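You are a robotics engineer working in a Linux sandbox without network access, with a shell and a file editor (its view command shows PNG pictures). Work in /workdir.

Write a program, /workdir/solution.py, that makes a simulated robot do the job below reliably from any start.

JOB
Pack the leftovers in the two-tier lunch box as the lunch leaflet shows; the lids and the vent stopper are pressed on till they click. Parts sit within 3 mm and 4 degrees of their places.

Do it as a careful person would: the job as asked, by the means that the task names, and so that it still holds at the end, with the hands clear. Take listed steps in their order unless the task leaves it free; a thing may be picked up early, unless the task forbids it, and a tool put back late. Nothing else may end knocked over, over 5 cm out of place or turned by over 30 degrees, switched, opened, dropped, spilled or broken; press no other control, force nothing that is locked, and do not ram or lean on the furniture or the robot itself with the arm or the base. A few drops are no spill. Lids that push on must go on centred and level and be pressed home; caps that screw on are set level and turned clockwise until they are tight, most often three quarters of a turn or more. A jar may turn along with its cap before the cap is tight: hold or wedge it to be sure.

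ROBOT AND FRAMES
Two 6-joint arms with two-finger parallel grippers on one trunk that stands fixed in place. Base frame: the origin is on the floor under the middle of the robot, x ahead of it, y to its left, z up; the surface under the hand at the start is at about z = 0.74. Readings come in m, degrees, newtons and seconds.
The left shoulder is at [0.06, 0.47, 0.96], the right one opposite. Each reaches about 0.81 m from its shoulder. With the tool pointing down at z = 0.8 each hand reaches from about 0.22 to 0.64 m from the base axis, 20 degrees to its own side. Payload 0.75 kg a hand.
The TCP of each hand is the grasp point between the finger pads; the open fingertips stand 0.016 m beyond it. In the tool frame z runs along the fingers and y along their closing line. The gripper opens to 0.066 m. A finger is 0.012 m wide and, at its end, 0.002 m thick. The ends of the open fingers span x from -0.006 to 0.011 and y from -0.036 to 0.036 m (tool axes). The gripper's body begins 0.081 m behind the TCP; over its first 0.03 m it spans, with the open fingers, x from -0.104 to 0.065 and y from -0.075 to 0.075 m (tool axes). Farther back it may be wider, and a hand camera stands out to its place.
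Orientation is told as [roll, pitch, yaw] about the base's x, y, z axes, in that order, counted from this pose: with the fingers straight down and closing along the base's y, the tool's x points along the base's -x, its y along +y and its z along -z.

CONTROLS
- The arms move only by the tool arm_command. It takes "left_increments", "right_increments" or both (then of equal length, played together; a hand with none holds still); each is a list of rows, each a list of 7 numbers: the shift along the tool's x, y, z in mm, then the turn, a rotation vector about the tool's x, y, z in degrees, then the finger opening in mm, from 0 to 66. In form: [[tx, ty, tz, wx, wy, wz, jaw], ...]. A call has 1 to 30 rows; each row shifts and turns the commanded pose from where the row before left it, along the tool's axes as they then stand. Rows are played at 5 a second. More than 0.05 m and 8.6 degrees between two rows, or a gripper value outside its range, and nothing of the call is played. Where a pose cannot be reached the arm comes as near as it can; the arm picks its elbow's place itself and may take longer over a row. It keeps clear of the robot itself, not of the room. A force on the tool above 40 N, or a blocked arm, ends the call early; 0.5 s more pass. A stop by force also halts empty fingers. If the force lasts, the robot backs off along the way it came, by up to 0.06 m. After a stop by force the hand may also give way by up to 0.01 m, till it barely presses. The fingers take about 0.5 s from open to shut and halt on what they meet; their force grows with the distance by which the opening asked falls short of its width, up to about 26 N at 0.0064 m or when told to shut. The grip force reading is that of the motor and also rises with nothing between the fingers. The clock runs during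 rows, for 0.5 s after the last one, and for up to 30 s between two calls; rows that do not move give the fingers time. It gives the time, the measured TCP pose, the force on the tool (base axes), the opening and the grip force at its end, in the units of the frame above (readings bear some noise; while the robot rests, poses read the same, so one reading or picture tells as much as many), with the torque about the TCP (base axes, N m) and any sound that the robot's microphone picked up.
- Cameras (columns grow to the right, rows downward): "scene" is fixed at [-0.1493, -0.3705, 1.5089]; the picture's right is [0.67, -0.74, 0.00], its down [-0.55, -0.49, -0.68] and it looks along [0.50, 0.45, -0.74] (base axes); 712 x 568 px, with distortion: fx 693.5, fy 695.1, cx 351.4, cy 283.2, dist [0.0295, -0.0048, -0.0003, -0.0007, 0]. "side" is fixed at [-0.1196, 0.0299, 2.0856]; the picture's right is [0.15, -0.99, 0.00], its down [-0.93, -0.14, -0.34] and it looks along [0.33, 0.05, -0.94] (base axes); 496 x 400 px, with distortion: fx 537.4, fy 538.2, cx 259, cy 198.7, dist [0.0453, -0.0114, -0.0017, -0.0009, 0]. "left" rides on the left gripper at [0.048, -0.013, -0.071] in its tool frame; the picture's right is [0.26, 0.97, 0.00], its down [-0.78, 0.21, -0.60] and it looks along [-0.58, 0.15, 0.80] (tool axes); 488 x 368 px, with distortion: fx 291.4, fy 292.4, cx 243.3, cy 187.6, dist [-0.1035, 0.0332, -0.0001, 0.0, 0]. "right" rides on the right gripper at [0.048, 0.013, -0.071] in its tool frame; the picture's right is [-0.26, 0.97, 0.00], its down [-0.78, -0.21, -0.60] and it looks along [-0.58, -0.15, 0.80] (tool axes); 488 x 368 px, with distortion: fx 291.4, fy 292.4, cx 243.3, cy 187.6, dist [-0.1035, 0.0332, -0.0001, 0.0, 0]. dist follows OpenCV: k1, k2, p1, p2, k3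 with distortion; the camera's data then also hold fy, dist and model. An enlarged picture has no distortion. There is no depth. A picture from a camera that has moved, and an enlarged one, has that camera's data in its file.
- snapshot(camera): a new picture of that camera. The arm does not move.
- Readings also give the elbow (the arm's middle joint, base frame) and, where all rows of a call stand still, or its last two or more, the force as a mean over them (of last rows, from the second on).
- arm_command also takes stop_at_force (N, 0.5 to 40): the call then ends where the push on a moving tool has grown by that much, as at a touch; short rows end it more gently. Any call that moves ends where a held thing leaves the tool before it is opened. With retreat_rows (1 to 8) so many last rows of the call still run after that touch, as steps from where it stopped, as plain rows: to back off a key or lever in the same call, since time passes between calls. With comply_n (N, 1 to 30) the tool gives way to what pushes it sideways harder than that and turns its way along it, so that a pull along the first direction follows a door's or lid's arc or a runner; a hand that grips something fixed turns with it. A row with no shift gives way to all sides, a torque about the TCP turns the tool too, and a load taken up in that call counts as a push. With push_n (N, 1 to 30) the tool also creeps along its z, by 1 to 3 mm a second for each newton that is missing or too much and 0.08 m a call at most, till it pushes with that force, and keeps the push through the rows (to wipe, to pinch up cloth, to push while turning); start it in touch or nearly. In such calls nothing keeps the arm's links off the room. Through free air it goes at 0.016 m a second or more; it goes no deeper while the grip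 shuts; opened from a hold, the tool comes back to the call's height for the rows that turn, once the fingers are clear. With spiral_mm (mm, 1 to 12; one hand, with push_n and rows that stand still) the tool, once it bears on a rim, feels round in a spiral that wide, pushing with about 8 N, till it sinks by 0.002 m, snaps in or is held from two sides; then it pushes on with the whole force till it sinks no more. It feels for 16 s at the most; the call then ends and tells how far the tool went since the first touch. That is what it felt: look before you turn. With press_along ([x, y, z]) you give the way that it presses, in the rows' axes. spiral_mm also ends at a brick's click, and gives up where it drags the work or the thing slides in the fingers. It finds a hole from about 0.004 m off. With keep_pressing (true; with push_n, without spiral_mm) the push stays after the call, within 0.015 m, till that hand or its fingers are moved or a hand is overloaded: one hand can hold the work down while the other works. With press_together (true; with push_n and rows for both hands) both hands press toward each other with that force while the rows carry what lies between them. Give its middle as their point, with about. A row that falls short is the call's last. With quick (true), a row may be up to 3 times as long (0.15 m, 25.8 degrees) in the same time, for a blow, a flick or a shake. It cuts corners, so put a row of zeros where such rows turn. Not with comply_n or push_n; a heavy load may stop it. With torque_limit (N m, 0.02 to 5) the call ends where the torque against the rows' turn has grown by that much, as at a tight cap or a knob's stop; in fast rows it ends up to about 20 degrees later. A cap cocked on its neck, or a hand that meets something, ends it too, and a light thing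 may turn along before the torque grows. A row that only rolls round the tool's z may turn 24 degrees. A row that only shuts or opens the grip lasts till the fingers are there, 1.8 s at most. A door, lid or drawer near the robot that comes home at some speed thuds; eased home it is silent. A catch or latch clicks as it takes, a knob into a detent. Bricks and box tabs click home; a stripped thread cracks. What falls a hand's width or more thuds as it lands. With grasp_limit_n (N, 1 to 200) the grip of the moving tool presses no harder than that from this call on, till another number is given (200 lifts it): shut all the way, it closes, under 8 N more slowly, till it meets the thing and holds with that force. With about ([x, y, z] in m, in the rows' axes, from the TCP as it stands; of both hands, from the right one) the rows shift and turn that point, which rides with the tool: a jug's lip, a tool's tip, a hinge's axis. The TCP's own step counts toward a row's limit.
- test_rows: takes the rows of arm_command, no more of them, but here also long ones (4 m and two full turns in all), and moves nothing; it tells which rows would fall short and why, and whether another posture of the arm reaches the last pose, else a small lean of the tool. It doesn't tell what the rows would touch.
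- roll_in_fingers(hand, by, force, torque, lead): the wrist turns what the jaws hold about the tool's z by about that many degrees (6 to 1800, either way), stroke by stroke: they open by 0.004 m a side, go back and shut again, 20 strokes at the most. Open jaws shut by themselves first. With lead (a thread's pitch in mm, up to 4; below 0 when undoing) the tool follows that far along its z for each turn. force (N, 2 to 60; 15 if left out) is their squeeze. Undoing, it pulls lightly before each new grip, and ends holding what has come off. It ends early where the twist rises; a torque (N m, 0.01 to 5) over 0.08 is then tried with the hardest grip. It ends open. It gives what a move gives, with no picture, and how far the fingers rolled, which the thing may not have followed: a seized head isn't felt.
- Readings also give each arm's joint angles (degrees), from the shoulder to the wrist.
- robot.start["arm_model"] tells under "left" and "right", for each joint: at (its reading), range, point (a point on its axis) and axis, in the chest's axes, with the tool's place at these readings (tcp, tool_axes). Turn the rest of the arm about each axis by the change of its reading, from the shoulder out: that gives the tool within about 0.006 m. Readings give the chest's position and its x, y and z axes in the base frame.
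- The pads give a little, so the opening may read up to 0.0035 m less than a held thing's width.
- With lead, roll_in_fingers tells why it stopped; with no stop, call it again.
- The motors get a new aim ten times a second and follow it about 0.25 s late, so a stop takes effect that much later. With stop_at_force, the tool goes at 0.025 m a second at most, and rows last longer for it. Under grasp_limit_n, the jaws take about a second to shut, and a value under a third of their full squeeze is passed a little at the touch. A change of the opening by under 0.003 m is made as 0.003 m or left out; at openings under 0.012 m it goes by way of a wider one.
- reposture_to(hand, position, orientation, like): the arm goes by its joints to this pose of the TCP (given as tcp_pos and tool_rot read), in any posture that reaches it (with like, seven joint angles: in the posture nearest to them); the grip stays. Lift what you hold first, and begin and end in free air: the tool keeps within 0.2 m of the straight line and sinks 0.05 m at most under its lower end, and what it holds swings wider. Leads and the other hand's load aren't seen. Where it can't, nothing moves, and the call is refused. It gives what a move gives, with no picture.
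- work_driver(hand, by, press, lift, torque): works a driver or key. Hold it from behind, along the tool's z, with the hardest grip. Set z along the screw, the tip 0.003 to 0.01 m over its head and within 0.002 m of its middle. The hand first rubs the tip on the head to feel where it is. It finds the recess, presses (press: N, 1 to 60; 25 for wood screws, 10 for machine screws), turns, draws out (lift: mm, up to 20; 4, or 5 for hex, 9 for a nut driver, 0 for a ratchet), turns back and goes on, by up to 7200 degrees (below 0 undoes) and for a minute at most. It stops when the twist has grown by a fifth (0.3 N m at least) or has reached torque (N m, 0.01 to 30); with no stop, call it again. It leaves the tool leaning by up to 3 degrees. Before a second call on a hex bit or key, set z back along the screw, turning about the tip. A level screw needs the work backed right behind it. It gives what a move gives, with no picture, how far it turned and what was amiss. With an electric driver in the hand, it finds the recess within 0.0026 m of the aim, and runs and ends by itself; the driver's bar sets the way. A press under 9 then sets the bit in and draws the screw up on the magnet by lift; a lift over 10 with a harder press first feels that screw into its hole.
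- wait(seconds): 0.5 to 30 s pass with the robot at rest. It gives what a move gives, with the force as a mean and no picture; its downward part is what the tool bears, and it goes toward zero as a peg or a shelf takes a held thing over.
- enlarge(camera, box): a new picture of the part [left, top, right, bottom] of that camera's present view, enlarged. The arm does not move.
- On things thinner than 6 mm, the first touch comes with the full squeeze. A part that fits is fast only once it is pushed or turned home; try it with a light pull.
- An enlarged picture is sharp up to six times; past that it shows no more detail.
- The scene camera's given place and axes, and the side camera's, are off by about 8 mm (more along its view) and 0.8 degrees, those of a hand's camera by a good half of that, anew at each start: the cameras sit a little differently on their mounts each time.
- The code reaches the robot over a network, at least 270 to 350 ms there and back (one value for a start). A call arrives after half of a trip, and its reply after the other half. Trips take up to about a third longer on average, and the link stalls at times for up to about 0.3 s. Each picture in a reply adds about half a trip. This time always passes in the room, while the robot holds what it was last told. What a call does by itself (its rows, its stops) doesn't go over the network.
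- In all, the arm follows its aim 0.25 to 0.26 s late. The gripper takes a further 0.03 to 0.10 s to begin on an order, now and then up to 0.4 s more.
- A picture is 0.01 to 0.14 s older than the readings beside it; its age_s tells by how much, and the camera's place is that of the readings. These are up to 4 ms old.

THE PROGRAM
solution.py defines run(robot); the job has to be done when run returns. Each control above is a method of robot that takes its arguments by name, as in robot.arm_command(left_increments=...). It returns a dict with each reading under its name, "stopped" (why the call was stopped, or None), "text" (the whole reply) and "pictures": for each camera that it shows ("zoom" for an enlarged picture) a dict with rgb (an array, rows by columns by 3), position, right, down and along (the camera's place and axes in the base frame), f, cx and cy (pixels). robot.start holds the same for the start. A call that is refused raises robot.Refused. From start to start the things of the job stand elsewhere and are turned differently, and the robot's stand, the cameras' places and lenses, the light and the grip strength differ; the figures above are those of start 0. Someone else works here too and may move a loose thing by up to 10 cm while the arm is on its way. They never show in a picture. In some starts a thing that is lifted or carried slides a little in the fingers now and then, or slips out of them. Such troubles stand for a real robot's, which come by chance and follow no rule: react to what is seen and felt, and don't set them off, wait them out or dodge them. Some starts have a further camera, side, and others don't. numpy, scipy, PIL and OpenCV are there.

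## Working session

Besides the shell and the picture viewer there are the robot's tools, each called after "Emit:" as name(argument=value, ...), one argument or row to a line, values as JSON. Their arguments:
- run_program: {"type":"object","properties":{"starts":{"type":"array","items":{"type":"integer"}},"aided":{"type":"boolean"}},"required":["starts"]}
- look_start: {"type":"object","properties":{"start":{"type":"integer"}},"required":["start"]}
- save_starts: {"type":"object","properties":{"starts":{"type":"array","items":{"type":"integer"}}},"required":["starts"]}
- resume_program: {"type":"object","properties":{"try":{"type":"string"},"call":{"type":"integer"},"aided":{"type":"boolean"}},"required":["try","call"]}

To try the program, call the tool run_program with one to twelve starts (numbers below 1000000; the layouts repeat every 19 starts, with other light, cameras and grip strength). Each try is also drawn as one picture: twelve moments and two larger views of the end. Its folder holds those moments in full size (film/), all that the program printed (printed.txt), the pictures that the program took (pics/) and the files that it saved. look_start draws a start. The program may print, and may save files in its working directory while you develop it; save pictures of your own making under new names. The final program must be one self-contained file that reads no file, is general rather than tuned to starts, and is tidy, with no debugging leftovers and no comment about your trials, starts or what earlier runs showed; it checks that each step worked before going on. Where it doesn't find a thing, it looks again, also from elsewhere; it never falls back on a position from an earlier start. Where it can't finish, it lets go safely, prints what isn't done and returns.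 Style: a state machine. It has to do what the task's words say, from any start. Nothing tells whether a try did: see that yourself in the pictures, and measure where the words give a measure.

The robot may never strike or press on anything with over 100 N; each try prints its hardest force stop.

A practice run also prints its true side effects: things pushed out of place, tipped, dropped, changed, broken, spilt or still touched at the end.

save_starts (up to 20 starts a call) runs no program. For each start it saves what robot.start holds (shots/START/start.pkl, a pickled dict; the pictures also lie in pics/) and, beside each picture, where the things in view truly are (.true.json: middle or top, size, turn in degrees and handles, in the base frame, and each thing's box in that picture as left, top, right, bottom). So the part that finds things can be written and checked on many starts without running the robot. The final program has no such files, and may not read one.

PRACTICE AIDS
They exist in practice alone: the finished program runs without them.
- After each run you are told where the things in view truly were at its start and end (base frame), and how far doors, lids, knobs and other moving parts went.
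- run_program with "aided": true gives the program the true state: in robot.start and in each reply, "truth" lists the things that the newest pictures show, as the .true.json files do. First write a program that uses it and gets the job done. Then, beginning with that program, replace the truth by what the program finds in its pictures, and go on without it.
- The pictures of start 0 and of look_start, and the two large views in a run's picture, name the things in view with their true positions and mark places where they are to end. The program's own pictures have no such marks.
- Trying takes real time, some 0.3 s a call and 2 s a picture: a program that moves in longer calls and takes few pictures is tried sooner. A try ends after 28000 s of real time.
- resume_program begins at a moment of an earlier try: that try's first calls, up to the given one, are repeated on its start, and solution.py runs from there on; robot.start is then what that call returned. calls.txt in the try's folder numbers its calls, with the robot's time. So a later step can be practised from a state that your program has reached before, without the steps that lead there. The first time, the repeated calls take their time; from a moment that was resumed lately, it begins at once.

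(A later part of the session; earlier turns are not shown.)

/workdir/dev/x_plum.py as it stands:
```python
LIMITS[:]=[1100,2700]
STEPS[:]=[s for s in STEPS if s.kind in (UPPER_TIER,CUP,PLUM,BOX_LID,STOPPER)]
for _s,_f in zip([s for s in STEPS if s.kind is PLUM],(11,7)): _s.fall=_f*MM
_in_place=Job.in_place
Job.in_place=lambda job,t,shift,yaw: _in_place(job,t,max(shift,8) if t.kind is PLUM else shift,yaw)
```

```bash
cd /workdir && ./build.sh dev/j.py dev/x_plum.py dev/a1.py && cat dev/rec.py && cat src/10_geometry.py src/20_arm.py
```

```text
import pickle, time as _time
LIMITS=[2600,4200]
class Recorder:
    def __init__(s,robot):
        s._r=robot; s.start=robot.start; s.Refused=robot.Refused; s.log=[]; s.n=0; s.pics=0; s.truth=robot.start.get('truth'); s.t0=_time.time(); s.series=[]; s.saves=[]
    def __getattr__(s,name):
        def call(**k):
            if s.n>LIMITS[0] or _time.time()-s.t0>LIMITS[1]: raise SystemError('dev cap')
            try: r=getattr(s._r,name)(**k)
            except s.Refused as e: dbg('  REFUSED',name,e); raise
            s.n+=1; s.pics+=bool(r.get('pictures'))
            if r.get('truth'): s.truth=r['truth']
            s.log.append((name,k,{a:b for a,b in r.items() if a!='pictures'},bool(r.get('pictures'))))
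            return r
        return call
    def save(s): pickle.dump((s.start,s.log),open('log.pkl','wb')); pickle.dump(s.series,open('series.pkl','wb')); pickle.dump(s.saves,open('saves.pkl','wb'))
LOGF=open('dev.txt','w')
def dbg(*a):
    print(*a,file=LOGF,flush=True)
np.set_printoptions(precision=2,suppress=True,linewidth=220)
def run(robot):
    robot=Recorder(robot)
    try: exp(robot)
    finally: robot.save()
"""Packs the two-tier lunch box in the order of the lunch leaflet."""
from contextlib import contextmanager, suppress
from functools import cached_property
from itertools import product

import cv2
import numpy as np
from scipy import ndimage
from scipy.spatial.transform import Rotation

MM = 0.001
DEG = np.pi / 180
TABLE_Z = 0.74
UP = np.array([0.0, 0.0, 1.0])
TOOL_DOWN = np.diag([-1.0, 1.0, -1.0])


# ---------------------------------------------------------------- geometry

def turn(rotvec):
    return cv2.Rodrigues(np.asarray(rotvec, float))[0]


def rotvec_of(rotation):
    return Rotation.from_matrix(rotation).as_rotvec()


def pose(position=(0, 0, 0), rotation=None):
    out = np.eye(4)
    out[:3, 3] = position
    if rotation is not None:
        out[:3, :3] = rotation
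    return out


def flat_pose(x, y, z, yaw=0.0):
    return pose((x, y, z), turn(UP * yaw))


def small_pose(twist):
    return pose(twist[:3], turn(twist[3:6]))


def inverse(a):
    return pose(-a[:3, :3].T @ a[:3, 3], a[:3, :3].T)


def apply(a, points):
    return np.asarray(points) @ a[:3, :3].T + a[:3, 3]


def shifted(a, offset):
    return pose(a[:3, 3] + offset, a[:3, :3])


def raised(a, height):
    return shifted(a, UP * height)


def blend(a, b, share):
    spin = rotvec_of(b[:3, :3] @ a[:3, :3].T)
    return pose(a[:3, 3] + share * (b[:3, 3] - a[:3, 3]), turn(spin * share) @ a[:3, :3])


def difference(a, b):
    """Shift and turn, in base axes, that lead from pose a to pose b."""
    return np.r_[b[:3, 3] - a[:3, 3], rotvec_of(b[:3, :3] @ a[:3, :3].T)]


def yaw_of(a):
    return np.arctan2(a[1, 0], a[0, 0])


def tilt_of(a):
    return np.arccos(min(1.0, abs(a[2, 2])))


def wrap(angle, period=2 * np.pi):
    return (angle + period / 2) % period - period / 2


def nearest_rotation(matrix):
    u, _, vt = np.linalg.svd(matrix)
    return u @ vt


def norm(vector):
    return float(np.linalg.norm(vector))


def tool_rotation(yaw=0.0, pitch=0.0, roll=0.0):
    """Fingers down, leaned by roll and pitch, then turned about the vertical."""
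    return Rotation.from_euler("xyz", [roll, pitch, yaw]).as_matrix() @ TOOL_DOWN


def angles_of(rotation):
    return Rotation.from_matrix(rotation @ TOOL_DOWN).as_euler("xyz", degrees=True)


# ---------------------------------------------------------------- arms

WIDE_OPEN = 66 * MM


class Interrupted(Exception):
    """A move of an arm ended before its last row."""

    def __init__(self, arm, reason):
        super().__init__(reason)
        self.arm = arm


class OutOfReach(Exception):
    """The arm cannot follow a line."""


class Arm:
    """One arm: its kinematics, the errors of its readings and the play of its joints.

    Poses are true poses in the base frame, that is, corrected by the calibration.
    """

    JOINTS = [0, 1, 3, 4, 5, 6]
    LINK_MASSES = (0.8, 0.3, 0.4, 0.15, 0.6)
    LEVERS = np.array([0.5, 0.5, 0.35, 0.2, 0.2, 0.06])
    # A joint rests at its command less the sag, give or take the play. Both grow with its load (per N m).
    SAG = np.radians([[0.0, -1.39, -0.34, 0.0, 0.0, 0.0], [0.0, -0.175, -0.11, -0.5, -0.5, 0.0]])
    PLAY = np.radians([[0.12, 1.12, 0.46, 0.16, 0.27, 0.16], [0.0, 0.095, 0.06, 0.0, 0.0, 0.0]])
    STIFFNESS = np.array([3.0, 3.1, 6.5, 1.2, 1.5, 1.0]) / DEG  # N m per radian by which a joint is led
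    WRIST, SPAN = 0.2, 0.597  # from the wrist to the TCP, and from the shoulder to the wrist at most
    # Spread of the calibration: joint zeros, sag per N m, camera shift, camera turn.
    ERROR_SPREAD = np.r_[[2.5 * DEG] * 6, 0.15 * DEG, 0.2 * DEG, 1.0 * DEG, 1.0 * DEG,
                         3 * MM, 3 * MM, 8 * MM, [0.5 * DEG] * 3]
    LOCAL_SPREAD = np.r_[0.2, 0.2, 0.25, 0.35, 0.35, 0.35, np.zeros(10)] * DEG

    def __init__(self, robot, side):
        self.robot, self.side = robot, side
        start = robot.start
        model = start["arm_model"][side]
        chest = np.array(start["chest position"])
        self.zero = np.radians(model["at"])[self.JOINTS]
        self.limits = np.radians(model["range"])[self.JOINTS]
        self.points = np.array(model["point"])[self.JOINTS] + chest
        axes = np.array(model["axis"])[self.JOINTS]
        self.axes = axes / np.linalg.norm(axes, axis=1)[:, None]
        self.home = pose(np.array(model["tcp"]) + chest, nearest_rotation(np.array(model["tool_axes"]).T))
        self.shoulder = self.points[1]
        self.error, self.expected, self.spread = np.zeros(16), np.zeros(16), self.ERROR_SPREAD.copy()
        # What each joint has lately needed beyond its usual lead, moving down (row 0) and up (row 1).
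        self.trim = np.zeros((2, 6))
        self.jaw, self.clicked = WIDE_OPEN, False
        self.balance = np.ones(3, np.float32)
        self.take(start)
        self.mount = inverse(self.read) @ camera_pose(start["pictures"][side])
        self.command = self.read
        self.outward = np.sign(self.shoulder[1])
        self.surveyed = self.error
        self.load, self.held = None, None  # the thing in the fingers, and its pose in the tool frame

    # -- kinematics

    def chain(self, q):
        """Tool pose, and a point and the direction of each joint's axis."""
        frame = np.eye(4)
        points, axes = np.empty((6, 3)), np.empty((6, 3))
        for i in range(6):
            points[i] = apply(frame, self.points[i])
            axes[i] = frame[:3, :3] @ self.axes[i]
            spin = turn(self.axes[i] * (q[i] - self.zero[i]))
            frame = frame @ pose(self.points[i] - spin @ self.points[i], spin)
        return frame @ self.home, points, axes

    def jacobian(self, q):
        tool, points, axes = self.chain(q)
        return tool, np.vstack([np.cross(axes, tool[:3, 3] - points).T, axes.T])

    def solve(self, target, seed):
        """Joint angles near seed for a tool pose, or None where there are none."""
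        q = np.array(seed, float)
        for _ in range(40):
            tool, jacobian = self.jacobian(q)
            miss = difference(tool, target)
            if np.abs(miss).max() < 1e-6:
                return q
            step = np.linalg.solve(jacobian.T @ jacobian + 1e-7 * np.eye(6), jacobian.T @ miss)
            q += step * min(1.0, 0.4 / np.abs(step).max())
        return None

    def gravity(self, q):
        """Torque of the arm's weight on the shoulder, elbow, forearm and wrist."""
        tool, points, axes = self.chain(q)
        centres = np.vstack([(points[1:5] + points[2:6]) / 2, apply(tool, (-0.01, 0, -0.11))])
        weights = -9.81 * np.outer(self.LINK_MASSES, UP)
        torque = [np.cross(centres[j - 1:] - points[j], weights[j - 1:]).sum(0) @ axes[j] for j in range(1, 5)]
        return np.array(torque) - (7.0, 3.3, 0.0, 0.0)

    @staticmethod
    def joint_error(error, gravity):
        return error[:6] + np.r_[0.0, error[6:10] * gravity, 0.0]

    def true_tool(self, q):
        return self.chain(q + self.joint_error(self.error, self.gravity(q)))[0]

    def true_camera(self, q, gravity, error):
        return self.chain(q + self.joint_error(error, gravity))[0] @ self.mount @ small_pose(error[10:])

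    def camera_levers(self, q, gravity):
        """How the camera shifts and turns with each part of the calibration."""
        camera, points, axes = self.chain(q + self.joint_error(self.error, gravity))
        camera = camera @ self.mount @ small_pose(self.error[10:])
        joints = np.vstack([np.cross(axes, camera[:3, 3] - points).T, axes.T])
        return np.hstack([joints, joints[:, 1:5] * gravity, np.kron(np.eye(2), camera[:3, :3])])

    def joints_for(self, target, seed):
        """Readings at which the tool truly has the pose target, or None."""
        q = self.solve(target, seed)
        return None if q is None else q - self.joint_error(self.error, self.gravity(q))

    def take(self, reply):
        side = self.side
        self.read = pose(reply[side + "_tcp_pos"], tool_rotation(*np.radians(reply[side + "_tool_rot"])[::-1]))
        angles = np.radians(reply[side + "_joint angles"])[self.JOINTS]
        solved = self.solve(self.read, angles)
        self.q = solved if solved is not None and np.abs(solved - angles).max() < 2 * DEG else angles
        self.gap = reply[side + "_finger_gap"]
        self.force = np.array(reply[side + "_ft_force"])
        self.clicked |= any(sound in str(reply.get("heard")) for sound in ("snap", "click"))

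    @property
    def tool(self):
        return self.true_tool(self.q)

    @property
    def holding(self):
        width = self.load.kind.hold.width
        return max(0.3 * width, width - 8 * MM) < self.gap < width + 6 * MM

    @property
    def load_points(self):
        return apply(self.held, self.load.kind.bulk) if self.load else None

    # -- moving

    def rows_to(self, commands, jaw):
        """Rows that lead through commanded poses, and the pose in which they end."""
        rows, last = [], self.command
        for command in commands:
            step = inverse(last) @ command
            shift, spin = np.round(step[:3, 3] / MM, 1), np.round(rotvec_of(step[:3, :3]) / DEG, 2)
            rows.append([*shift.tolist(), *spin.tolist(), round(float(np.clip(jaw / MM, 0, 66)), 1)])
            last = last @ pose(shift * MM, turn(spin * DEG))
        return {self.side + "_increments": rows}, last

    def play(self, commands, **options):
        """Plays a list of commanded poses, one row each."""
        for first in range(0, len(commands), 30):
            rows, self.command = self.rows_to(commands[first:first + 30], self.jaw)
            reply = self.robot.arm_command(**rows, **options)
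            self.take(reply)
            if reply["stopped"]:
                raise Interrupted(self, reply["stopped"])

    def aim_for(self, q, sense=np.zeros(6)):
        """Commanded joints that take the arm to q, each joint coming up (1), down (-1) or resting (0)."""
        load = np.r_[0.0, self.gravity(q), 0.0]
        sag, play = self.SAG[0] + self.SAG[1] * load, self.PLAY[0] + self.PLAY[1] * load
        return q + sag + sense * play + np.select([sense < 0, sense > 0], self.trim, self.trim.mean(0))

    def follow(self, path, still=0.15 * MM, **options):
        """Moves through joint readings, leading each joint across its play, and slackens at the end."""
        before, aims = self.q, []
        sense = np.zeros(6)
        for q in path:
            moving = np.abs(q - before) * self.LEVERS > still
            sense = np.where(moving, np.sign(q - before), sense)
            before = np.where(moving, q, before)
            aims.append(self.aim_for(q, sense))
        aims += [aims[-1], aims[-1], self.aim_for(path[-1])]
        commands, last = [], self.command
        for aim in aims:
            command = self.chain(aim)[0]
            gap = difference(last, command)
            parts = int(max(norm(gap[:3]) / 0.048, norm(gap[3:]) / (8.3 * DEG))) + 1
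            commands += [blend(last, command, (i + 1) / parts) for i in range(parts)]
            last = command
        self.play(commands, **options)
        led = np.array([sense < 0, sense > 0])
        self.trim = np.clip(self.trim + 0.4 * led * (path[-1] - self.q), -0.35 * DEG, 0.35 * DEG)

    def within_limits(self, q):
        return bool(np.all((q > self.limits[:, 0] + 3 * DEG) & (q < self.limits[:, 1] - 3 * DEG)) and q[4] > 8 * DEG)

    def within_reach(self, target):
        """A pose, drawn in toward the shoulder if it lies too far out."""
        wrist = apply(target, -self.WRIST * UP) - self.shoulder
        share = np.sqrt(max(self.SPAN ** 2 - wrist[2] ** 2, 0.01)) / norm(wrist[:2])
        return shifted(target, min(0.0, share - 1) * wrist * (1, 1, 0))

    def stretch(self, start, target, q, step):
        """Joint readings along a straight line, or None where the arm cannot follow it."""
        gap = difference(start, target)
        count = int(max(norm(gap[:3]) / step, norm(gap[3:]) / (7.5 * DEG))) + 1
        path = []
        for share in np.arange(1, count + 1) / count:
            q = self.joints_for(self.within_reach(blend(start, target, share)), q)
            if q is None or not self.within_limits(q):
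                return None
            path.append(q)
        return path

    def line(self, targets, step):
        """Joint readings through targets; turns the long way round where the wrist needs it."""
        path, here = [self.q], self.tool
        for target in targets:
            part = self.stretch(here, target, path[-1], step)
            if part is None:
                middle = blend(here, target, 0.5)
                middle[:3, :3] = turn(UP * np.pi) @ middle[:3, :3]
                first = self.stretch(here, middle, path[-1], step)
                second = first and self.stretch(middle, target, first[-1], step)
                if not second:
                    raise OutOfReach()
                part = first + second
            path += part
            here = target
        if norm((path[-1] - path[-2]) * self.LEVERS) > 8 * MM:
            path.insert(-1, 0.25 * path[-2] + 0.75 * path[-1])
        return path[1:]

    def allows(self, path, opening):
        """Whether the robot says that the arm gets to the end of a path."""
        path = path[::-(len(path) // 8 + 1)][::-1]
        rows, _ = self.rows_to([self.chain(self.aim_for(q))[0] for q in path], opening)
        return f"{len(path)} (row" not in self.robot.test_rows(**rows)["text"]

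    def move(self, *targets, step=30 * MM, **options):
        self.trim *= 0.6
        self.follow(self.line(targets, step), **options)

    def settle(self, target, tolerance=0.6 * MM, tries=5):
        """Corrects what friction has left of the error; returns the rest of it."""
        goal = self.joints_for(target, self.q)
        for attempt in range(tries + 1):
            miss = difference(self.tool, target)
            size = max(norm(miss[:2]), 0.7 * abs(miss[2]), 0.06 * norm(miss[3:]))
            if size < tolerance * (1 + 0.15 * attempt) or attempt == tries:
                return size
            self.follow([goal], still=0.6 * tolerance)

    def push(self, q, forces):
        """Presses straight down from the posture q with one force after the other, by leading each joint."""
        lead = -self.jacobian(q)[1][2] / self.STIFFNESS
        self.play([self.chain(self.aim_for(q) + lead * force)[0] for force in forces])

    def reposture(self, target):
        """Moves by the joints; this also makes the commanded pose known again."""
        q = self.joints_for(target, self.q)
        command = self.chain(self.aim_for(q))[0]
        position, angles = np.round(command[:3, 3], 4), np.round(angles_of(command[:3, :3]), 1)
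        self.take(self.robot.reposture_to(hand=self.side, position=position.tolist(), orientation=angles.tolist(),
                                          like=np.insert(q / DEG, 2, 0.0).tolist()))
        self.command = pose(position, tool_rotation(*np.radians(angles)[::-1]))

    def regain(self, rise):
        """Goes straight up after a move that was cut short, and takes up the commanded pose again."""
        self.command = self.read
        self.play([raised(self.read, rise * share) for share in np.arange(1, 7) / 6])
        self.reposture(self.tool)

    def fingers(self, opening, rows=2, **options):
        self.jaw = opening
        self.play([self.command] * rows, **options)


def camera_pose(picture):
    axes = np.column_stack([picture["right"], picture["down"], picture["along"]])
    return pose(picture["position"], nearest_rotation(axes))
```

Emit:
run_program(
  starts=[3,1,6,8,10,12,14,15,17,18],
  aided=true,
)

```text
start 3: the program ran to its end; ended at 1152 s after 520 calls; force stops 0; side effects: lb cup1 is still touched; picture: runs/022_start3/film.png
truly, at the start (base frame, m): lower lunch box tier middle [0.403, 0.14, 0.767], turned -91.0 degrees; upper lunch box tier middle [0.476, 0.37, 0.771], turned -90.0 degrees; divider middle [0.32, 0.513, 0.762], turned -90.0 degrees; leftover chicken piece middle [0.283, -0.055, 0.755], turned -95.0 degrees; leftover spinach clump middle [0.356, -0.038, 0.752], turned -90.0 degrees; rice ball middle [0.356, -0.172, 0.76], turned -90.0 degrees; sauce pot middle [0.425, -0.022, 0.757], turned 29.0 degrees; fluted cup middle [0.6, -0.112, 0.751], turned 106.0 degrees; small plum middle [0.513, -0.184, 0.759], turned -90.0 degrees; divider middle [0.462, 0.529, 0.762], turned -100.0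 degrees; leftover chicken piece middle [0.283, -0.16, 0.755], turned -85.0 degrees; leftover spinach clump middle [0.376, -0.089, 0.752], turned -164.0 degrees; rice ball middle [0.356, -0.242, 0.76], turned -10.0 degrees; sauce pot middle [0.434, -0.106, 0.757], turned -90.0 degrees; fluted cup middle [0.689, -0.168, 0.751], turned 35.0 degrees; small plum middle [0.522, -0.268, 0.759], turned 86.0 degrees
truly, at the end (base frame, m): lower lunch box tier middle [0.4, 0.141, 0.767], turned -92.0 degrees; upper lunch box tier middle [0.4, 0.141, 0.815], turned -92.0 degrees; divider middle [0.32, 0.513, 0.762], turned -90.0 degrees; leftover chicken piece middle [0.283, -0.055, 0.755], turned -95.0 degrees; leftover spinach clump middle [0.356, -0.038, 0.752], turned -90.0 degrees; rice ball middle [0.356, -0.172, 0.76], turned -90.0 degrees; sauce pot middle [0.425, -0.022, 0.757], turned 29.0 degrees; fluted cup middle [0.429, 0.089, 0.809], turned -119.0 degrees; small plum middle [0.428, 0.089, 0.817], turned -54.0 degrees; divider middle [0.462, 0.529, 0.762], turned -99.0 degrees; leftover chicken piece middle [0.283, -0.16, 0.755], turned -85.0 degrees; leftover spinach clump middle [0.376, -0.089, 0.752], turned -164.0 degrees; rice ball middle [0.356, -0.242, 0.76], turned -10.0 degrees; sauce pot middle [0.434, -0.106, 0.757], turned -90.0 degrees; fluted cup middle [0.291, 0.422, 0.974], turned 143.0 degrees; small plum middle [0.295, 0.42, 0.981], turned 161.0 degrees
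Not done: plum, lid, vent stopper

start 1: the program ran to its end; ended at 760 s after 359 calls; force stops 0; side effects: none; picture: runs/022_start1/film.png
truly, at the start (base frame, m): lower lunch box tier middle [0.351, 0.081, 0.767], turned -90.0 degrees; upper lunch box tier middle [0.426, 0.32, 0.771], turned -90.0 degrees; divider middle [0.27, 0.463, 0.762], turned -90.0 degrees; leftover chicken piece middle [0.223, -0.101, 0.755], turned -95.0 degrees; leftover spinach clump middle [0.296, -0.084, 0.752], turned -90.0 degrees; rice ball middle [0.295, -0.218, 0.76], turned -90.0 degrees; sauce pot middle [0.374, -0.084, 0.757], turned -90.0 degrees; fluted cup middle [0.453, -0.087, 0.755], turned -90.0 degrees; small plum middle [0.452, -0.239, 0.759], turned -33.0 degrees; divider middle [0.426, 0.463, 0.762], turned -90.0 degrees; leftover chicken piece middle [0.222, -0.206, 0.755], turned -85.0 degrees; leftover spinach clump middle [0.295, -0.152, 0.752], turned -10.0 degrees; rice ball middle [0.295, -0.288, 0.76], turned -10.0 degrees; sauce pot middle [0.361, -0.145, 0.757], turned -118.0 degrees; fluted cup middle [0.6, -0.223, 0.751], turned 20.0 degrees; small plum middle [0.431, -0.299, 0.759], turned 57.0 degrees
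truly, at the end (base frame, m): lower lunch box tier middle [0.348, 0.081, 0.767], turned -89.0 degrees; upper lunch box tier middle [0.348, 0.082, 0.815], turned -89.0 degrees; divider middle [0.27, 0.463, 0.762], turned -90.0 degrees; leftover chicken piece middle [0.223, -0.101, 0.755], turned -95.0 degrees; leftover spinach clump middle [0.296, -0.084, 0.752], turned -90.0 degrees; rice ball middle [0.295, -0.218, 0.76], turned -90.0 degrees; sauce pot middle [0.374, -0.084, 0.757], turned -90.0 degrees; fluted cup middle [0.38, 0.031, 0.809], turned 137.0 degrees; small plum middle [0.381, 0.03, 0.817], turned -14.0 degrees; divider middle [0.426, 0.463, 0.762], turned -90.0 degrees; leftover chicken piece middle [0.222, -0.206, 0.755], turned -85.0 degrees; leftover spinach clump middle [0.295, -0.152, 0.752], turned -10.0 degrees; rice ball middle [0.295, -0.288, 0.76], turned -10.0 degrees; sauce pot middle [0.361, -0.145, 0.757], turned -118.0 degrees; small plum middle [0.316, 0.028, 0.817], turned 25.0 degrees; lunch box lid middle [0.348, 0.082, 0.854], turned -89.0 degrees
The lunch box is packed.

start 6: the program ran to its end; ended at 981 s after 475 calls; force stops 0; side effects: none; picture: runs/022_start6/film.png
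truly, at the start (base frame, m): lower lunch box tier middle [0.382, 0.13, 0.767], turned -92.0 degrees; upper lunch box tier middle [0.426, 0.37, 0.771], turned -90.0 degrees; divider middle [0.27, 0.513, 0.762], turned -90.0 degrees; leftover chicken piece middle [0.233, -0.055, 0.755], turned -95.0 degrees; leftover spinach clump middle [0.306, -0.038, 0.752], turned -90.0 degrees; rice ball middle [0.326, -0.18, 0.76], turned -2.0 degrees; sauce pot middle [0.365, -0.028, 0.757], turned -124.0 degrees; fluted cup middle [0.463, -0.04, 0.755], turned -90.0 degrees; small plum middle [0.463, -0.184, 0.759], turned -90.0 degrees; divider middle [0.426, 0.513, 0.762], turned -90.0 degrees; leftover chicken piece middle [0.233, -0.16, 0.755], turned -85.0 degrees; leftover spinach clump middle [0.306, -0.106, 0.752], turned -10.0 degrees; rice ball middle [0.306, -0.242, 0.76], turned -10.0 degrees; sauce pot middle [0.372, -0.094, 0.757], turned -167.0 degrees; fluted cup middle [0.547, -0.111, 0.751], turned 168.0 degrees; small plum middle [0.463, -0.246, 0.759], turned -90.0 degrees
truly, at the end (base frame, m): lower lunch box tier middle [0.387, 0.13, 0.767], turned -91.0 degrees; upper lunch box tier middle [0.387, 0.13, 0.815], turned -91.0 degrees; divider middle [0.27, 0.513, 0.762], turned -90.0 degrees; leftover chicken piece middle [0.233, -0.055, 0.755], turned -95.0 degrees; leftover spinach clump middle [0.306, -0.038, 0.752], turned -90.0 degrees; rice ball middle [0.326, -0.18, 0.76], turned -2.0 degrees; sauce pot middle [0.365, -0.028, 0.757], turned -124.0 degrees; fluted cup middle [0.416, 0.079, 0.809], turned -157.0 degrees; small plum middle [0.414, 0.078, 0.817], turned -61.0 degrees; divider middle [0.426, 0.513, 0.762], turned -90.0 degrees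; leftover chicken piece middle [0.233, -0.16, 0.755], turned -85.0 degrees; leftover spinach clump middle [0.306, -0.106, 0.752], turned -10.0 degrees; rice ball middle [0.306, -0.242, 0.76], turned -10.0 degrees; sauce pot middle [0.372, -0.094, 0.757], turned -167.0 degrees; fluted cup middle [0.355, 0.08, 0.809], turned 65.0 degrees; small plum middle [0.355, 0.08, 0.817], turned 162.0 degrees
The lunch box is packed.

start 8: the program ran to its end; ended at 778 s after 345 calls; force stops 0; side effects: none; picture: runs/022_start8/film.png
truly, at the start (base frame, m): lower lunch box tier middle [0.375, 0.119, 0.767], turned -93.0 degrees; upper lunch box tier middle [0.476, 0.37, 0.771], turned -90.0 degrees; divider middle [0.32, 0.513, 0.762], turned -90.0 degrees; leftover chicken piece middle [0.269, -0.063, 0.755], turned -94.0 degrees; leftover spinach clump middle [0.366, -0.045, 0.752], turned -87.0 degrees; rice ball middle [0.344, -0.179, 0.76], turned -89.0 degrees; sauce pot middle [0.42, -0.044, 0.757], turned -89.0 degrees; fluted cup middle [0.634, -0.207, 0.751], turned 85.0 degrees; small plum middle [0.501, -0.189, 0.759], turned -89.0 degrees; divider middle [0.476, 0.513, 0.762], turned -90.0 degrees; leftover chicken piece middle [0.271, -0.168, 0.755], turned -84.0 degrees; leftover spinach clump middle [0.343, -0.113, 0.752], turned -9.0 degrees; rice ball middle [0.345, -0.249, 0.76], turned -9.0 degrees; sauce pot middle [0.421, -0.112, 0.757], turned -89.0 degrees; fluted cup middle [0.493, -0.05, 0.755], turned -65.0 degrees; small plum middle [0.502, -0.251, 0.759], turned -89.0 degrees
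truly, at the end (base frame, m): lower lunch box tier middle [0.375, 0.119, 0.767], turned -93.0 degrees; upper lunch box tier middle [0.374, 0.118, 0.815], turned -92.0 degrees; divider middle [0.32, 0.513, 0.762], turned -90.0 degrees; leftover chicken piece middle [0.269, -0.063, 0.755], turned -94.0 degrees; leftover spinach clump middle [0.366, -0.045, 0.752], turned -87.0 degrees; rice ball middle [0.344, -0.179, 0.76], turned -89.0 degrees; sauce pot middle [0.42, -0.044, 0.757], turned -89.0 degrees; fluted cup middle [0.334, 0.05, 0.809], turned 38.0 degrees; small plum middle [0.402, 0.064, 0.817], turned -65.0 degrees; divider middle [0.476, 0.513, 0.762], turned -90.0 degrees; leftover chicken piece middle [0.271, -0.168, 0.755], turned -84.0 degrees; leftover spinach clump middle [0.343, -0.113, 0.752], turned -9.0 degrees; rice ball middle [0.345, -0.249, 0.76], turned -9.0 degrees; sauce pot middle [0.421, -0.112, 0.757], turned -89.0 degrees; fluted cup middle [0.402, 0.064, 0.809], turned -95.0 degrees; small plum middle [0.331, 0.05, 0.817], turned 7.0 degrees
Not done: plum, lid, vent stopper

start 10: the program ran to its end; ended at 944 s after 469 calls; force stops 0; side effects: none; picture: runs/022_start10/film.png
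truly, at the start (base frame, m): lower lunch box tier middle [0.398, 0.13, 0.767], turned -90.0 degrees; upper lunch box tier middle [0.476, 0.37, 0.771], turned -90.0 degrees; divider middle [0.32, 0.513, 0.762], turned -90.0 degrees; leftover chicken piece middle [0.27, -0.056, 0.755], turned -93.0 degrees; leftover spinach clump middle [0.342, -0.037, 0.752], turned -88.0 degrees; rice ball middle [0.346, -0.171, 0.76], turned -88.0 degrees; sauce pot middle [0.433, -0.016, 0.757], turned 123.0 degrees; fluted cup middle [0.661, -0.142, 0.751], turned -27.0 degrees; small plum middle [0.503, -0.178, 0.759], turned -88.0 degrees; divider middle [0.476, 0.513, 0.762], turned -90.0 degrees; leftover chicken piece middle [0.273, -0.161, 0.755], turned -83.0 degrees; leftover spinach clump middle [0.335, -0.093, 0.752], turned 19.0 degrees; rice ball middle [0.348, -0.241, 0.76], turned -8.0 degrees; sauce pot middle [0.413, -0.104, 0.757], turned -42.0 degrees; fluted cup middle [0.501, -0.108, 0.755], turned -88.0 degrees; small plum middle [0.486, -0.254, 0.759], turned 79.0 degrees
truly, at the end (base frame, m): lower lunch box tier middle [0.398, 0.133, 0.767], turned -90.0 degrees; upper lunch box tier middle [0.398, 0.133, 0.815], turned -90.0 degrees; divider middle [0.32, 0.513, 0.762], turned -90.0 degrees; leftover chicken piece middle [0.27, -0.056, 0.755], turned -93.0 degrees; leftover spinach clump middle [0.342, -0.037, 0.752], turned -88.0 degrees; rice ball middle [0.346, -0.171, 0.76], turned -88.0 degrees; sauce pot middle [0.433, -0.016, 0.757], turned 123.0 degrees; fluted cup middle [0.366, 0.081, 0.809], turned 83.0 degrees; small plum middle [0.426, 0.079, 0.817], turned -69.0 degrees; divider middle [0.476, 0.513, 0.762], turned -90.0 degrees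; leftover chicken piece middle [0.273, -0.161, 0.755], turned -83.0 degrees; leftover spinach clump middle [0.335, -0.093, 0.752], turned 19.0 degrees; rice ball middle [0.348, -0.241, 0.76], turned -8.0 degrees; sauce pot middle [0.413, -0.104, 0.757], turned -42.0 degrees; fluted cup middle [0.427, 0.082, 0.809], turned 100.0 degrees; lunch box lid middle [0.398, 0.133, 0.854], turned -90.0 degrees
The lunch box is packed.

start 12: the program ran to its end; ended at 744 s after 341 calls; force stops 0; side effects: none; picture: runs/022_start12/film.png
truly, at the start (base frame, m): lower lunch box tier middle [0.387, 0.004, 0.767], turned 174.0 degrees; upper lunch box tier middle [0.426, 0.27, 0.771], turned -90.0 degrees; divider middle [0.27, 0.413, 0.762], turned -90.0 degrees; leftover chicken piece middle [0.233, -0.155, 0.755], turned -95.0 degrees; leftover spinach clump middle [0.306, -0.138, 0.752], turned -90.0 degrees; rice ball middle [0.306, -0.272, 0.76], turned -90.0 degrees; sauce pot middle [0.384, -0.138, 0.757], turned -90.0 degrees; fluted cup middle [0.561, -0.263, 0.751], turned -179.0 degrees; small plum middle [0.463, -0.284, 0.759], turned -90.0 degrees; divider middle [0.426, 0.413, 0.762], turned -90.0 degrees; leftover chicken piece middle [0.233, -0.26, 0.755], turned -85.0 degrees; leftover spinach clump middle [0.306, -0.206, 0.752], turned -10.0 degrees; rice ball middle [0.306, -0.342, 0.76], turned -10.0 degrees; sauce pot middle [0.384, -0.206, 0.757], turned -90.0 degrees; fluted cup middle [0.463, -0.214, 0.755], turned -90.0 degrees; small plum middle [0.463, -0.346, 0.759], turned -90.0 degrees
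truly, at the end (base frame, m): lower lunch box tier middle [0.386, 0.005, 0.767], turned 174.0 degrees; upper lunch box tier middle [0.385, 0.006, 0.815], turned -6.0 degrees; divider middle [0.27, 0.413, 0.762], turned -90.0 degrees; leftover chicken piece middle [0.233, -0.155, 0.755], turned -95.0 degrees; leftover spinach clump middle [0.306, -0.138, 0.752], turned -90.0 degrees; rice ball middle [0.306, -0.272, 0.76], turned -90.0 degrees; sauce pot middle [0.384, -0.138, 0.757], turned -90.0 degrees; fluted cup middle [0.44, 0.03, 0.809], turned -154.0 degrees; small plum middle [0.433, -0.031, 0.817], turned -69.0 degrees; divider middle [0.426, 0.413, 0.762], turned -90.0 degrees; leftover chicken piece middle [0.233, -0.26, 0.755], turned -85.0 degrees; leftover spinach clump middle [0.306, -0.206, 0.752], turned -10.0 degrees; rice ball middle [0.306, -0.342, 0.76], turned -10.0 degrees; sauce pot middle [0.384, -0.206, 0.757], turned -90.0 degrees; fluted cup middle [0.434, -0.031, 0.809], turned -55.0 degrees; small plum middle [0.438, 0.03, 0.817], turned -63.0 degrees
The lunch box is packed.

start 14: the program ran to its end; ended at 636 s after 272 calls; force stops 0; side effects: none; picture: runs/022_start14/film.png
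truly, at the start (base frame, m): lower lunch box tier middle [0.363, -0.001, 0.767], turned 174.0 degrees; upper lunch box tier middle [0.426, 0.27, 0.771], turned -90.0 degrees; divider middle [0.27, 0.413, 0.762], turned -90.0 degrees; leftover chicken piece middle [0.233, -0.155, 0.755], turned -95.0 degrees; leftover spinach clump middle [0.333, -0.142, 0.752], turned 95.0 degrees; rice ball middle [0.294, -0.261, 0.76], turned -2.0 degrees; sauce pot middle [0.394, -0.138, 0.757], turned -100.0 degrees; fluted cup middle [0.463, -0.14, 0.755], turned -90.0 degrees; small plum middle [0.441, -0.291, 0.759], turned 51.0 degrees; divider middle [0.426, 0.413, 0.762], turned -90.0 degrees; leftover chicken piece middle [0.233, -0.26, 0.755], turned -85.0 degrees; leftover spinach clump middle [0.306, -0.206, 0.752], turned -10.0 degrees; rice ball middle [0.311, -0.331, 0.76], turned 156.0 degrees; sauce pot middle [0.384, -0.206, 0.757], turned -90.0 degrees; fluted cup middle [0.567, -0.289, 0.751], turned 38.0 degrees; small plum middle [0.439, -0.344, 0.759], turned 11.0 degrees
truly, at the end (base frame, m): lower lunch box tier middle [0.363, 0.001, 0.767], turned 174.0 degrees; upper lunch box tier middle [0.362, 0.001, 0.815], turned -6.0 degrees; divider middle [0.27, 0.413, 0.762], turned -90.0 degrees; leftover chicken piece middle [0.233, -0.155, 0.755], turned -95.0 degrees; leftover spinach clump middle [0.333, -0.142, 0.752], turned 95.0 degrees; rice ball middle [0.294, -0.261, 0.76], turned -2.0 degrees; sauce pot middle [0.394, -0.138, 0.757], turned -100.0 degrees; fluted cup middle [0.279, -0.348, 0.764], turned -84.0 degrees; small plum middle [0.378, -0.545, 0.755], turned -175.0 degrees; divider middle [0.426, 0.413, 0.762], turned -90.0 degrees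; leftover chicken piece middle [0.233, -0.26, 0.755], turned -85.0 degrees; leftover spinach clump middle [0.306, -0.206, 0.752], turned -10.0 degrees; rice ball middle [0.311, -0.331, 0.76], turned 156.0 degrees; sauce pot middle [0.384, -0.206, 0.757], turned -90.0 degrees; fluted cup middle [0.412, -0.034, 0.809], turned 93.0 degrees; small plum middle [0.439, -0.344, 0.759], turned 11.0 degrees
Not done: plum, plum, lid, vent stopper

start 15: the program ran to its end; ended at 1162 s after 516 calls; force stops 0; side effects: none; picture: runs/022_start15/film.png
truly, at the start (base frame, m): lower lunch box tier middle [0.323, 0.037, 0.767], turned -86.0 degrees; upper lunch box tier middle [0.426, 0.27, 0.771], turned -90.0 degrees; divider middle [0.27, 0.413, 0.762], turned -90.0 degrees; leftover chicken piece middle [0.233, -0.155, 0.755], turned -95.0 degrees; leftover spinach clump middle [0.306, -0.138, 0.752], turned -90.0 degrees; rice ball middle [0.306, -0.272, 0.76], turned -90.0 degrees; sauce pot middle [0.384, -0.138, 0.757], turned -90.0 degrees; fluted cup middle [0.463, -0.14, 0.755], turned -90.0 degrees; small plum middle [0.463, -0.284, 0.759], turned -90.0 degrees; divider middle [0.426, 0.413, 0.762], turned -90.0 degrees; leftover chicken piece middle [0.233, -0.26, 0.755], turned -85.0 degrees; leftover spinach clump middle [0.322, -0.19, 0.752], turned -38.0 degrees; rice ball middle [0.319, -0.359, 0.76], turned 59.0 degrees; sauce pot middle [0.384, -0.206, 0.757], turned -90.0 degrees; fluted cup middle [0.463, -0.214, 0.755], turned -90.0 degrees; small plum middle [0.463, -0.346, 0.759], turned -90.0 degrees
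truly, at the end (base frame, m): lower lunch box tier middle [0.324, 0.036, 0.767], turned -86.0 degrees; upper lunch box tier middle [0.324, 0.035, 0.815], turned -86.0 degrees; divider middle [0.27, 0.413, 0.762], turned -90.0 degrees; leftover chicken piece middle [0.233, -0.155, 0.755], turned -95.0 degrees; leftover spinach clump middle [0.306, -0.138, 0.752], turned -90.0 degrees; rice ball middle [0.306, -0.272, 0.76], turned -90.0 degrees; sauce pot middle [0.384, -0.138, 0.757], turned -90.0 degrees; fluted cup middle [0.36, -0.014, 0.809], turned -146.0 degrees; small plum middle [0.36, -0.014, 0.817], turned -133.0 degrees; divider middle [0.426, 0.413, 0.762], turned -90.0 degrees; leftover chicken piece middle [0.233, -0.26, 0.755], turned -85.0 degrees; leftover spinach clump middle [0.322, -0.19, 0.752], turned -38.0 degrees; rice ball middle [0.319, -0.359, 0.76], turned 59.0 degrees; sauce pot middle [0.384, -0.206, 0.757], turned -90.0 degrees; fluted cup middle [0.288, 0.019, 0.818], turned 166.0 degrees; small plum middle [0.297, -0.023, 0.813], turned -56.0 degrees
Not done: fluted cup, lid, vent stopper

start 17: the program ran to its end; ended at 1244 s after 594 calls; force stops 0; side effects: none; picture: runs/022_start17/film.png
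truly, at the start (base frame, m): lower lunch box tier middle [0.391, 0.123, 0.767], turned 84.0 degrees; upper lunch box tier middle [0.426, 0.37, 0.771], turned -90.0 degrees; divider middle [0.288, 0.501, 0.762], turned -85.0 degrees; leftover chicken piece middle [0.233, -0.055, 0.755], turned -95.0 degrees; leftover spinach clump middle [0.32, -0.035, 0.752], turned -3.0 degrees; rice ball middle [0.306, -0.172, 0.76], turned -90.0 degrees; sauce pot middle [0.384, -0.038, 0.757], turned -90.0 degrees; fluted cup middle [0.463, -0.04, 0.755], turned -90.0 degrees; small plum middle [0.463, -0.184, 0.759], turned -90.0 degrees; divider middle [0.426, 0.513, 0.762], turned -90.0 degrees; leftover chicken piece middle [0.233, -0.16, 0.755], turned -85.0 degrees; leftover spinach clump middle [0.306, -0.106, 0.752], turned -10.0 degrees; rice ball middle [0.306, -0.242, 0.76], turned -10.0 degrees; sauce pot middle [0.384, -0.106, 0.757], turned -90.0 degrees; fluted cup middle [0.554, -0.136, 0.751], turned -48.0 degrees; small plum middle [0.463, -0.246, 0.759], turned -90.0 degrees
truly, at the end (base frame, m): lower lunch box tier middle [0.388, 0.118, 0.767], turned 87.0 degrees; upper lunch box tier middle [0.388, 0.115, 0.82], turned -96.0 degrees; divider middle [0.288, 0.501, 0.762], turned -85.0 degrees; leftover chicken piece middle [0.233, -0.055, 0.755], turned -95.0 degrees; leftover spinach clump middle [0.32, -0.035, 0.752], turned -3.0 degrees; rice ball middle [0.306, -0.172, 0.76], turned -90.0 degrees; sauce pot middle [0.384, -0.038, 0.757], turned -90.0 degrees; fluted cup middle [0.361, 0.184, 0.789], turned -96.0 degrees; small plum middle [0.358, 0.189, 0.795], turned -39.0 degrees; divider middle [0.426, 0.513, 0.762], turned -90.0 degrees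; leftover chicken piece middle [0.233, -0.16, 0.755], turned -85.0 degrees; leftover spinach clump middle [0.306, -0.106, 0.752], turned -10.0 degrees; rice ball middle [0.306, -0.242, 0.76], turned -10.0 degrees; sauce pot middle [0.384, -0.106, 0.757], turned -90.0 degrees; fluted cup middle [0.351, 0.089, 0.808], turned -21.0 degrees; small plum middle [0.345, 0.092, 0.814], turned 168.0 degrees
Not done: fluted cup, lid, vent stopper

start 18: the program ran to its end; ended at 610 s after 280 calls; force stops 0; side effects: lb cup1 on the floor; picture: runs/022_start18/film.png
truly, at the start (base frame, m): lower lunch box tier middle [0.329, 0.049, 0.767], turned 5.0 degrees; upper lunch box tier middle [0.476, 0.27, 0.771], turned -90.0 degrees; divider middle [0.32, 0.413, 0.762], turned -90.0 degrees; leftover chicken piece middle [0.273, -0.149, 0.755], turned -97.0 degrees; leftover spinach clump middle [0.347, -0.135, 0.752], turned -92.0 degrees; rice ball middle [0.343, -0.269, 0.76], turned -92.0 degrees; sauce pot middle [0.424, -0.115, 0.757], turned -68.0 degrees; fluted cup middle [0.499, -0.197, 0.755], turned 23.0 degrees; small plum middle [0.499, -0.285, 0.759], turned -92.0 degrees; divider middle [0.476, 0.413, 0.762], turned -90.0 degrees; leftover chicken piece middle [0.27, -0.254, 0.755], turned -87.0 degrees; leftover spinach clump middle [0.33, -0.207, 0.752], turned 75.0 degrees; rice ball middle [0.341, -0.338, 0.76], turned -12.0 degrees; sauce pot middle [0.423, -0.205, 0.757], turned -92.0 degrees; fluted cup middle [0.611, -0.311, 0.751], turned -142.0 degrees; small plum middle [0.497, -0.347, 0.759], turned -92.0 degrees
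truly, at the end (base frame, m): lower lunch box tier middle [0.328, 0.05, 0.767], turned 5.0 degrees; upper lunch box tier middle [0.328, 0.05, 0.815], turned 5.0 degrees; divider middle [0.32, 0.413, 0.762], turned -90.0 degrees; leftover chicken piece middle [0.273, -0.149, 0.755], turned -97.0 degrees; leftover spinach clump middle [0.347, -0.135, 0.752], turned -92.0 degrees; rice ball middle [0.343, -0.269, 0.76], turned -92.0 degrees; sauce pot middle [0.424, -0.115, 0.757], turned -68.0 degrees; fluted cup middle [0.382, 0.023, 0.809], turned 66.0 degrees; small plum middle [0.382, 0.023, 0.817], turned -55.0 degrees; divider middle [0.476, 0.413, 0.762], turned -90.0 degrees; leftover chicken piece middle [0.27, -0.254, 0.755], turned -87.0 degrees; leftover spinach clump middle [0.33, -0.207, 0.752], turned 75.0 degrees; rice ball middle [0.341, -0.338, 0.76], turned -12.0 degrees; sauce pot middle [0.423, -0.205, 0.757], turned -92.0 degrees; fluted cup middle [-0.385, -0.214, 0.011], turned 106.0 degrees; small plum middle [0.492, -0.293, 0.758], turned 165.0 degrees
Not done: plum, lid, vent stopper
```

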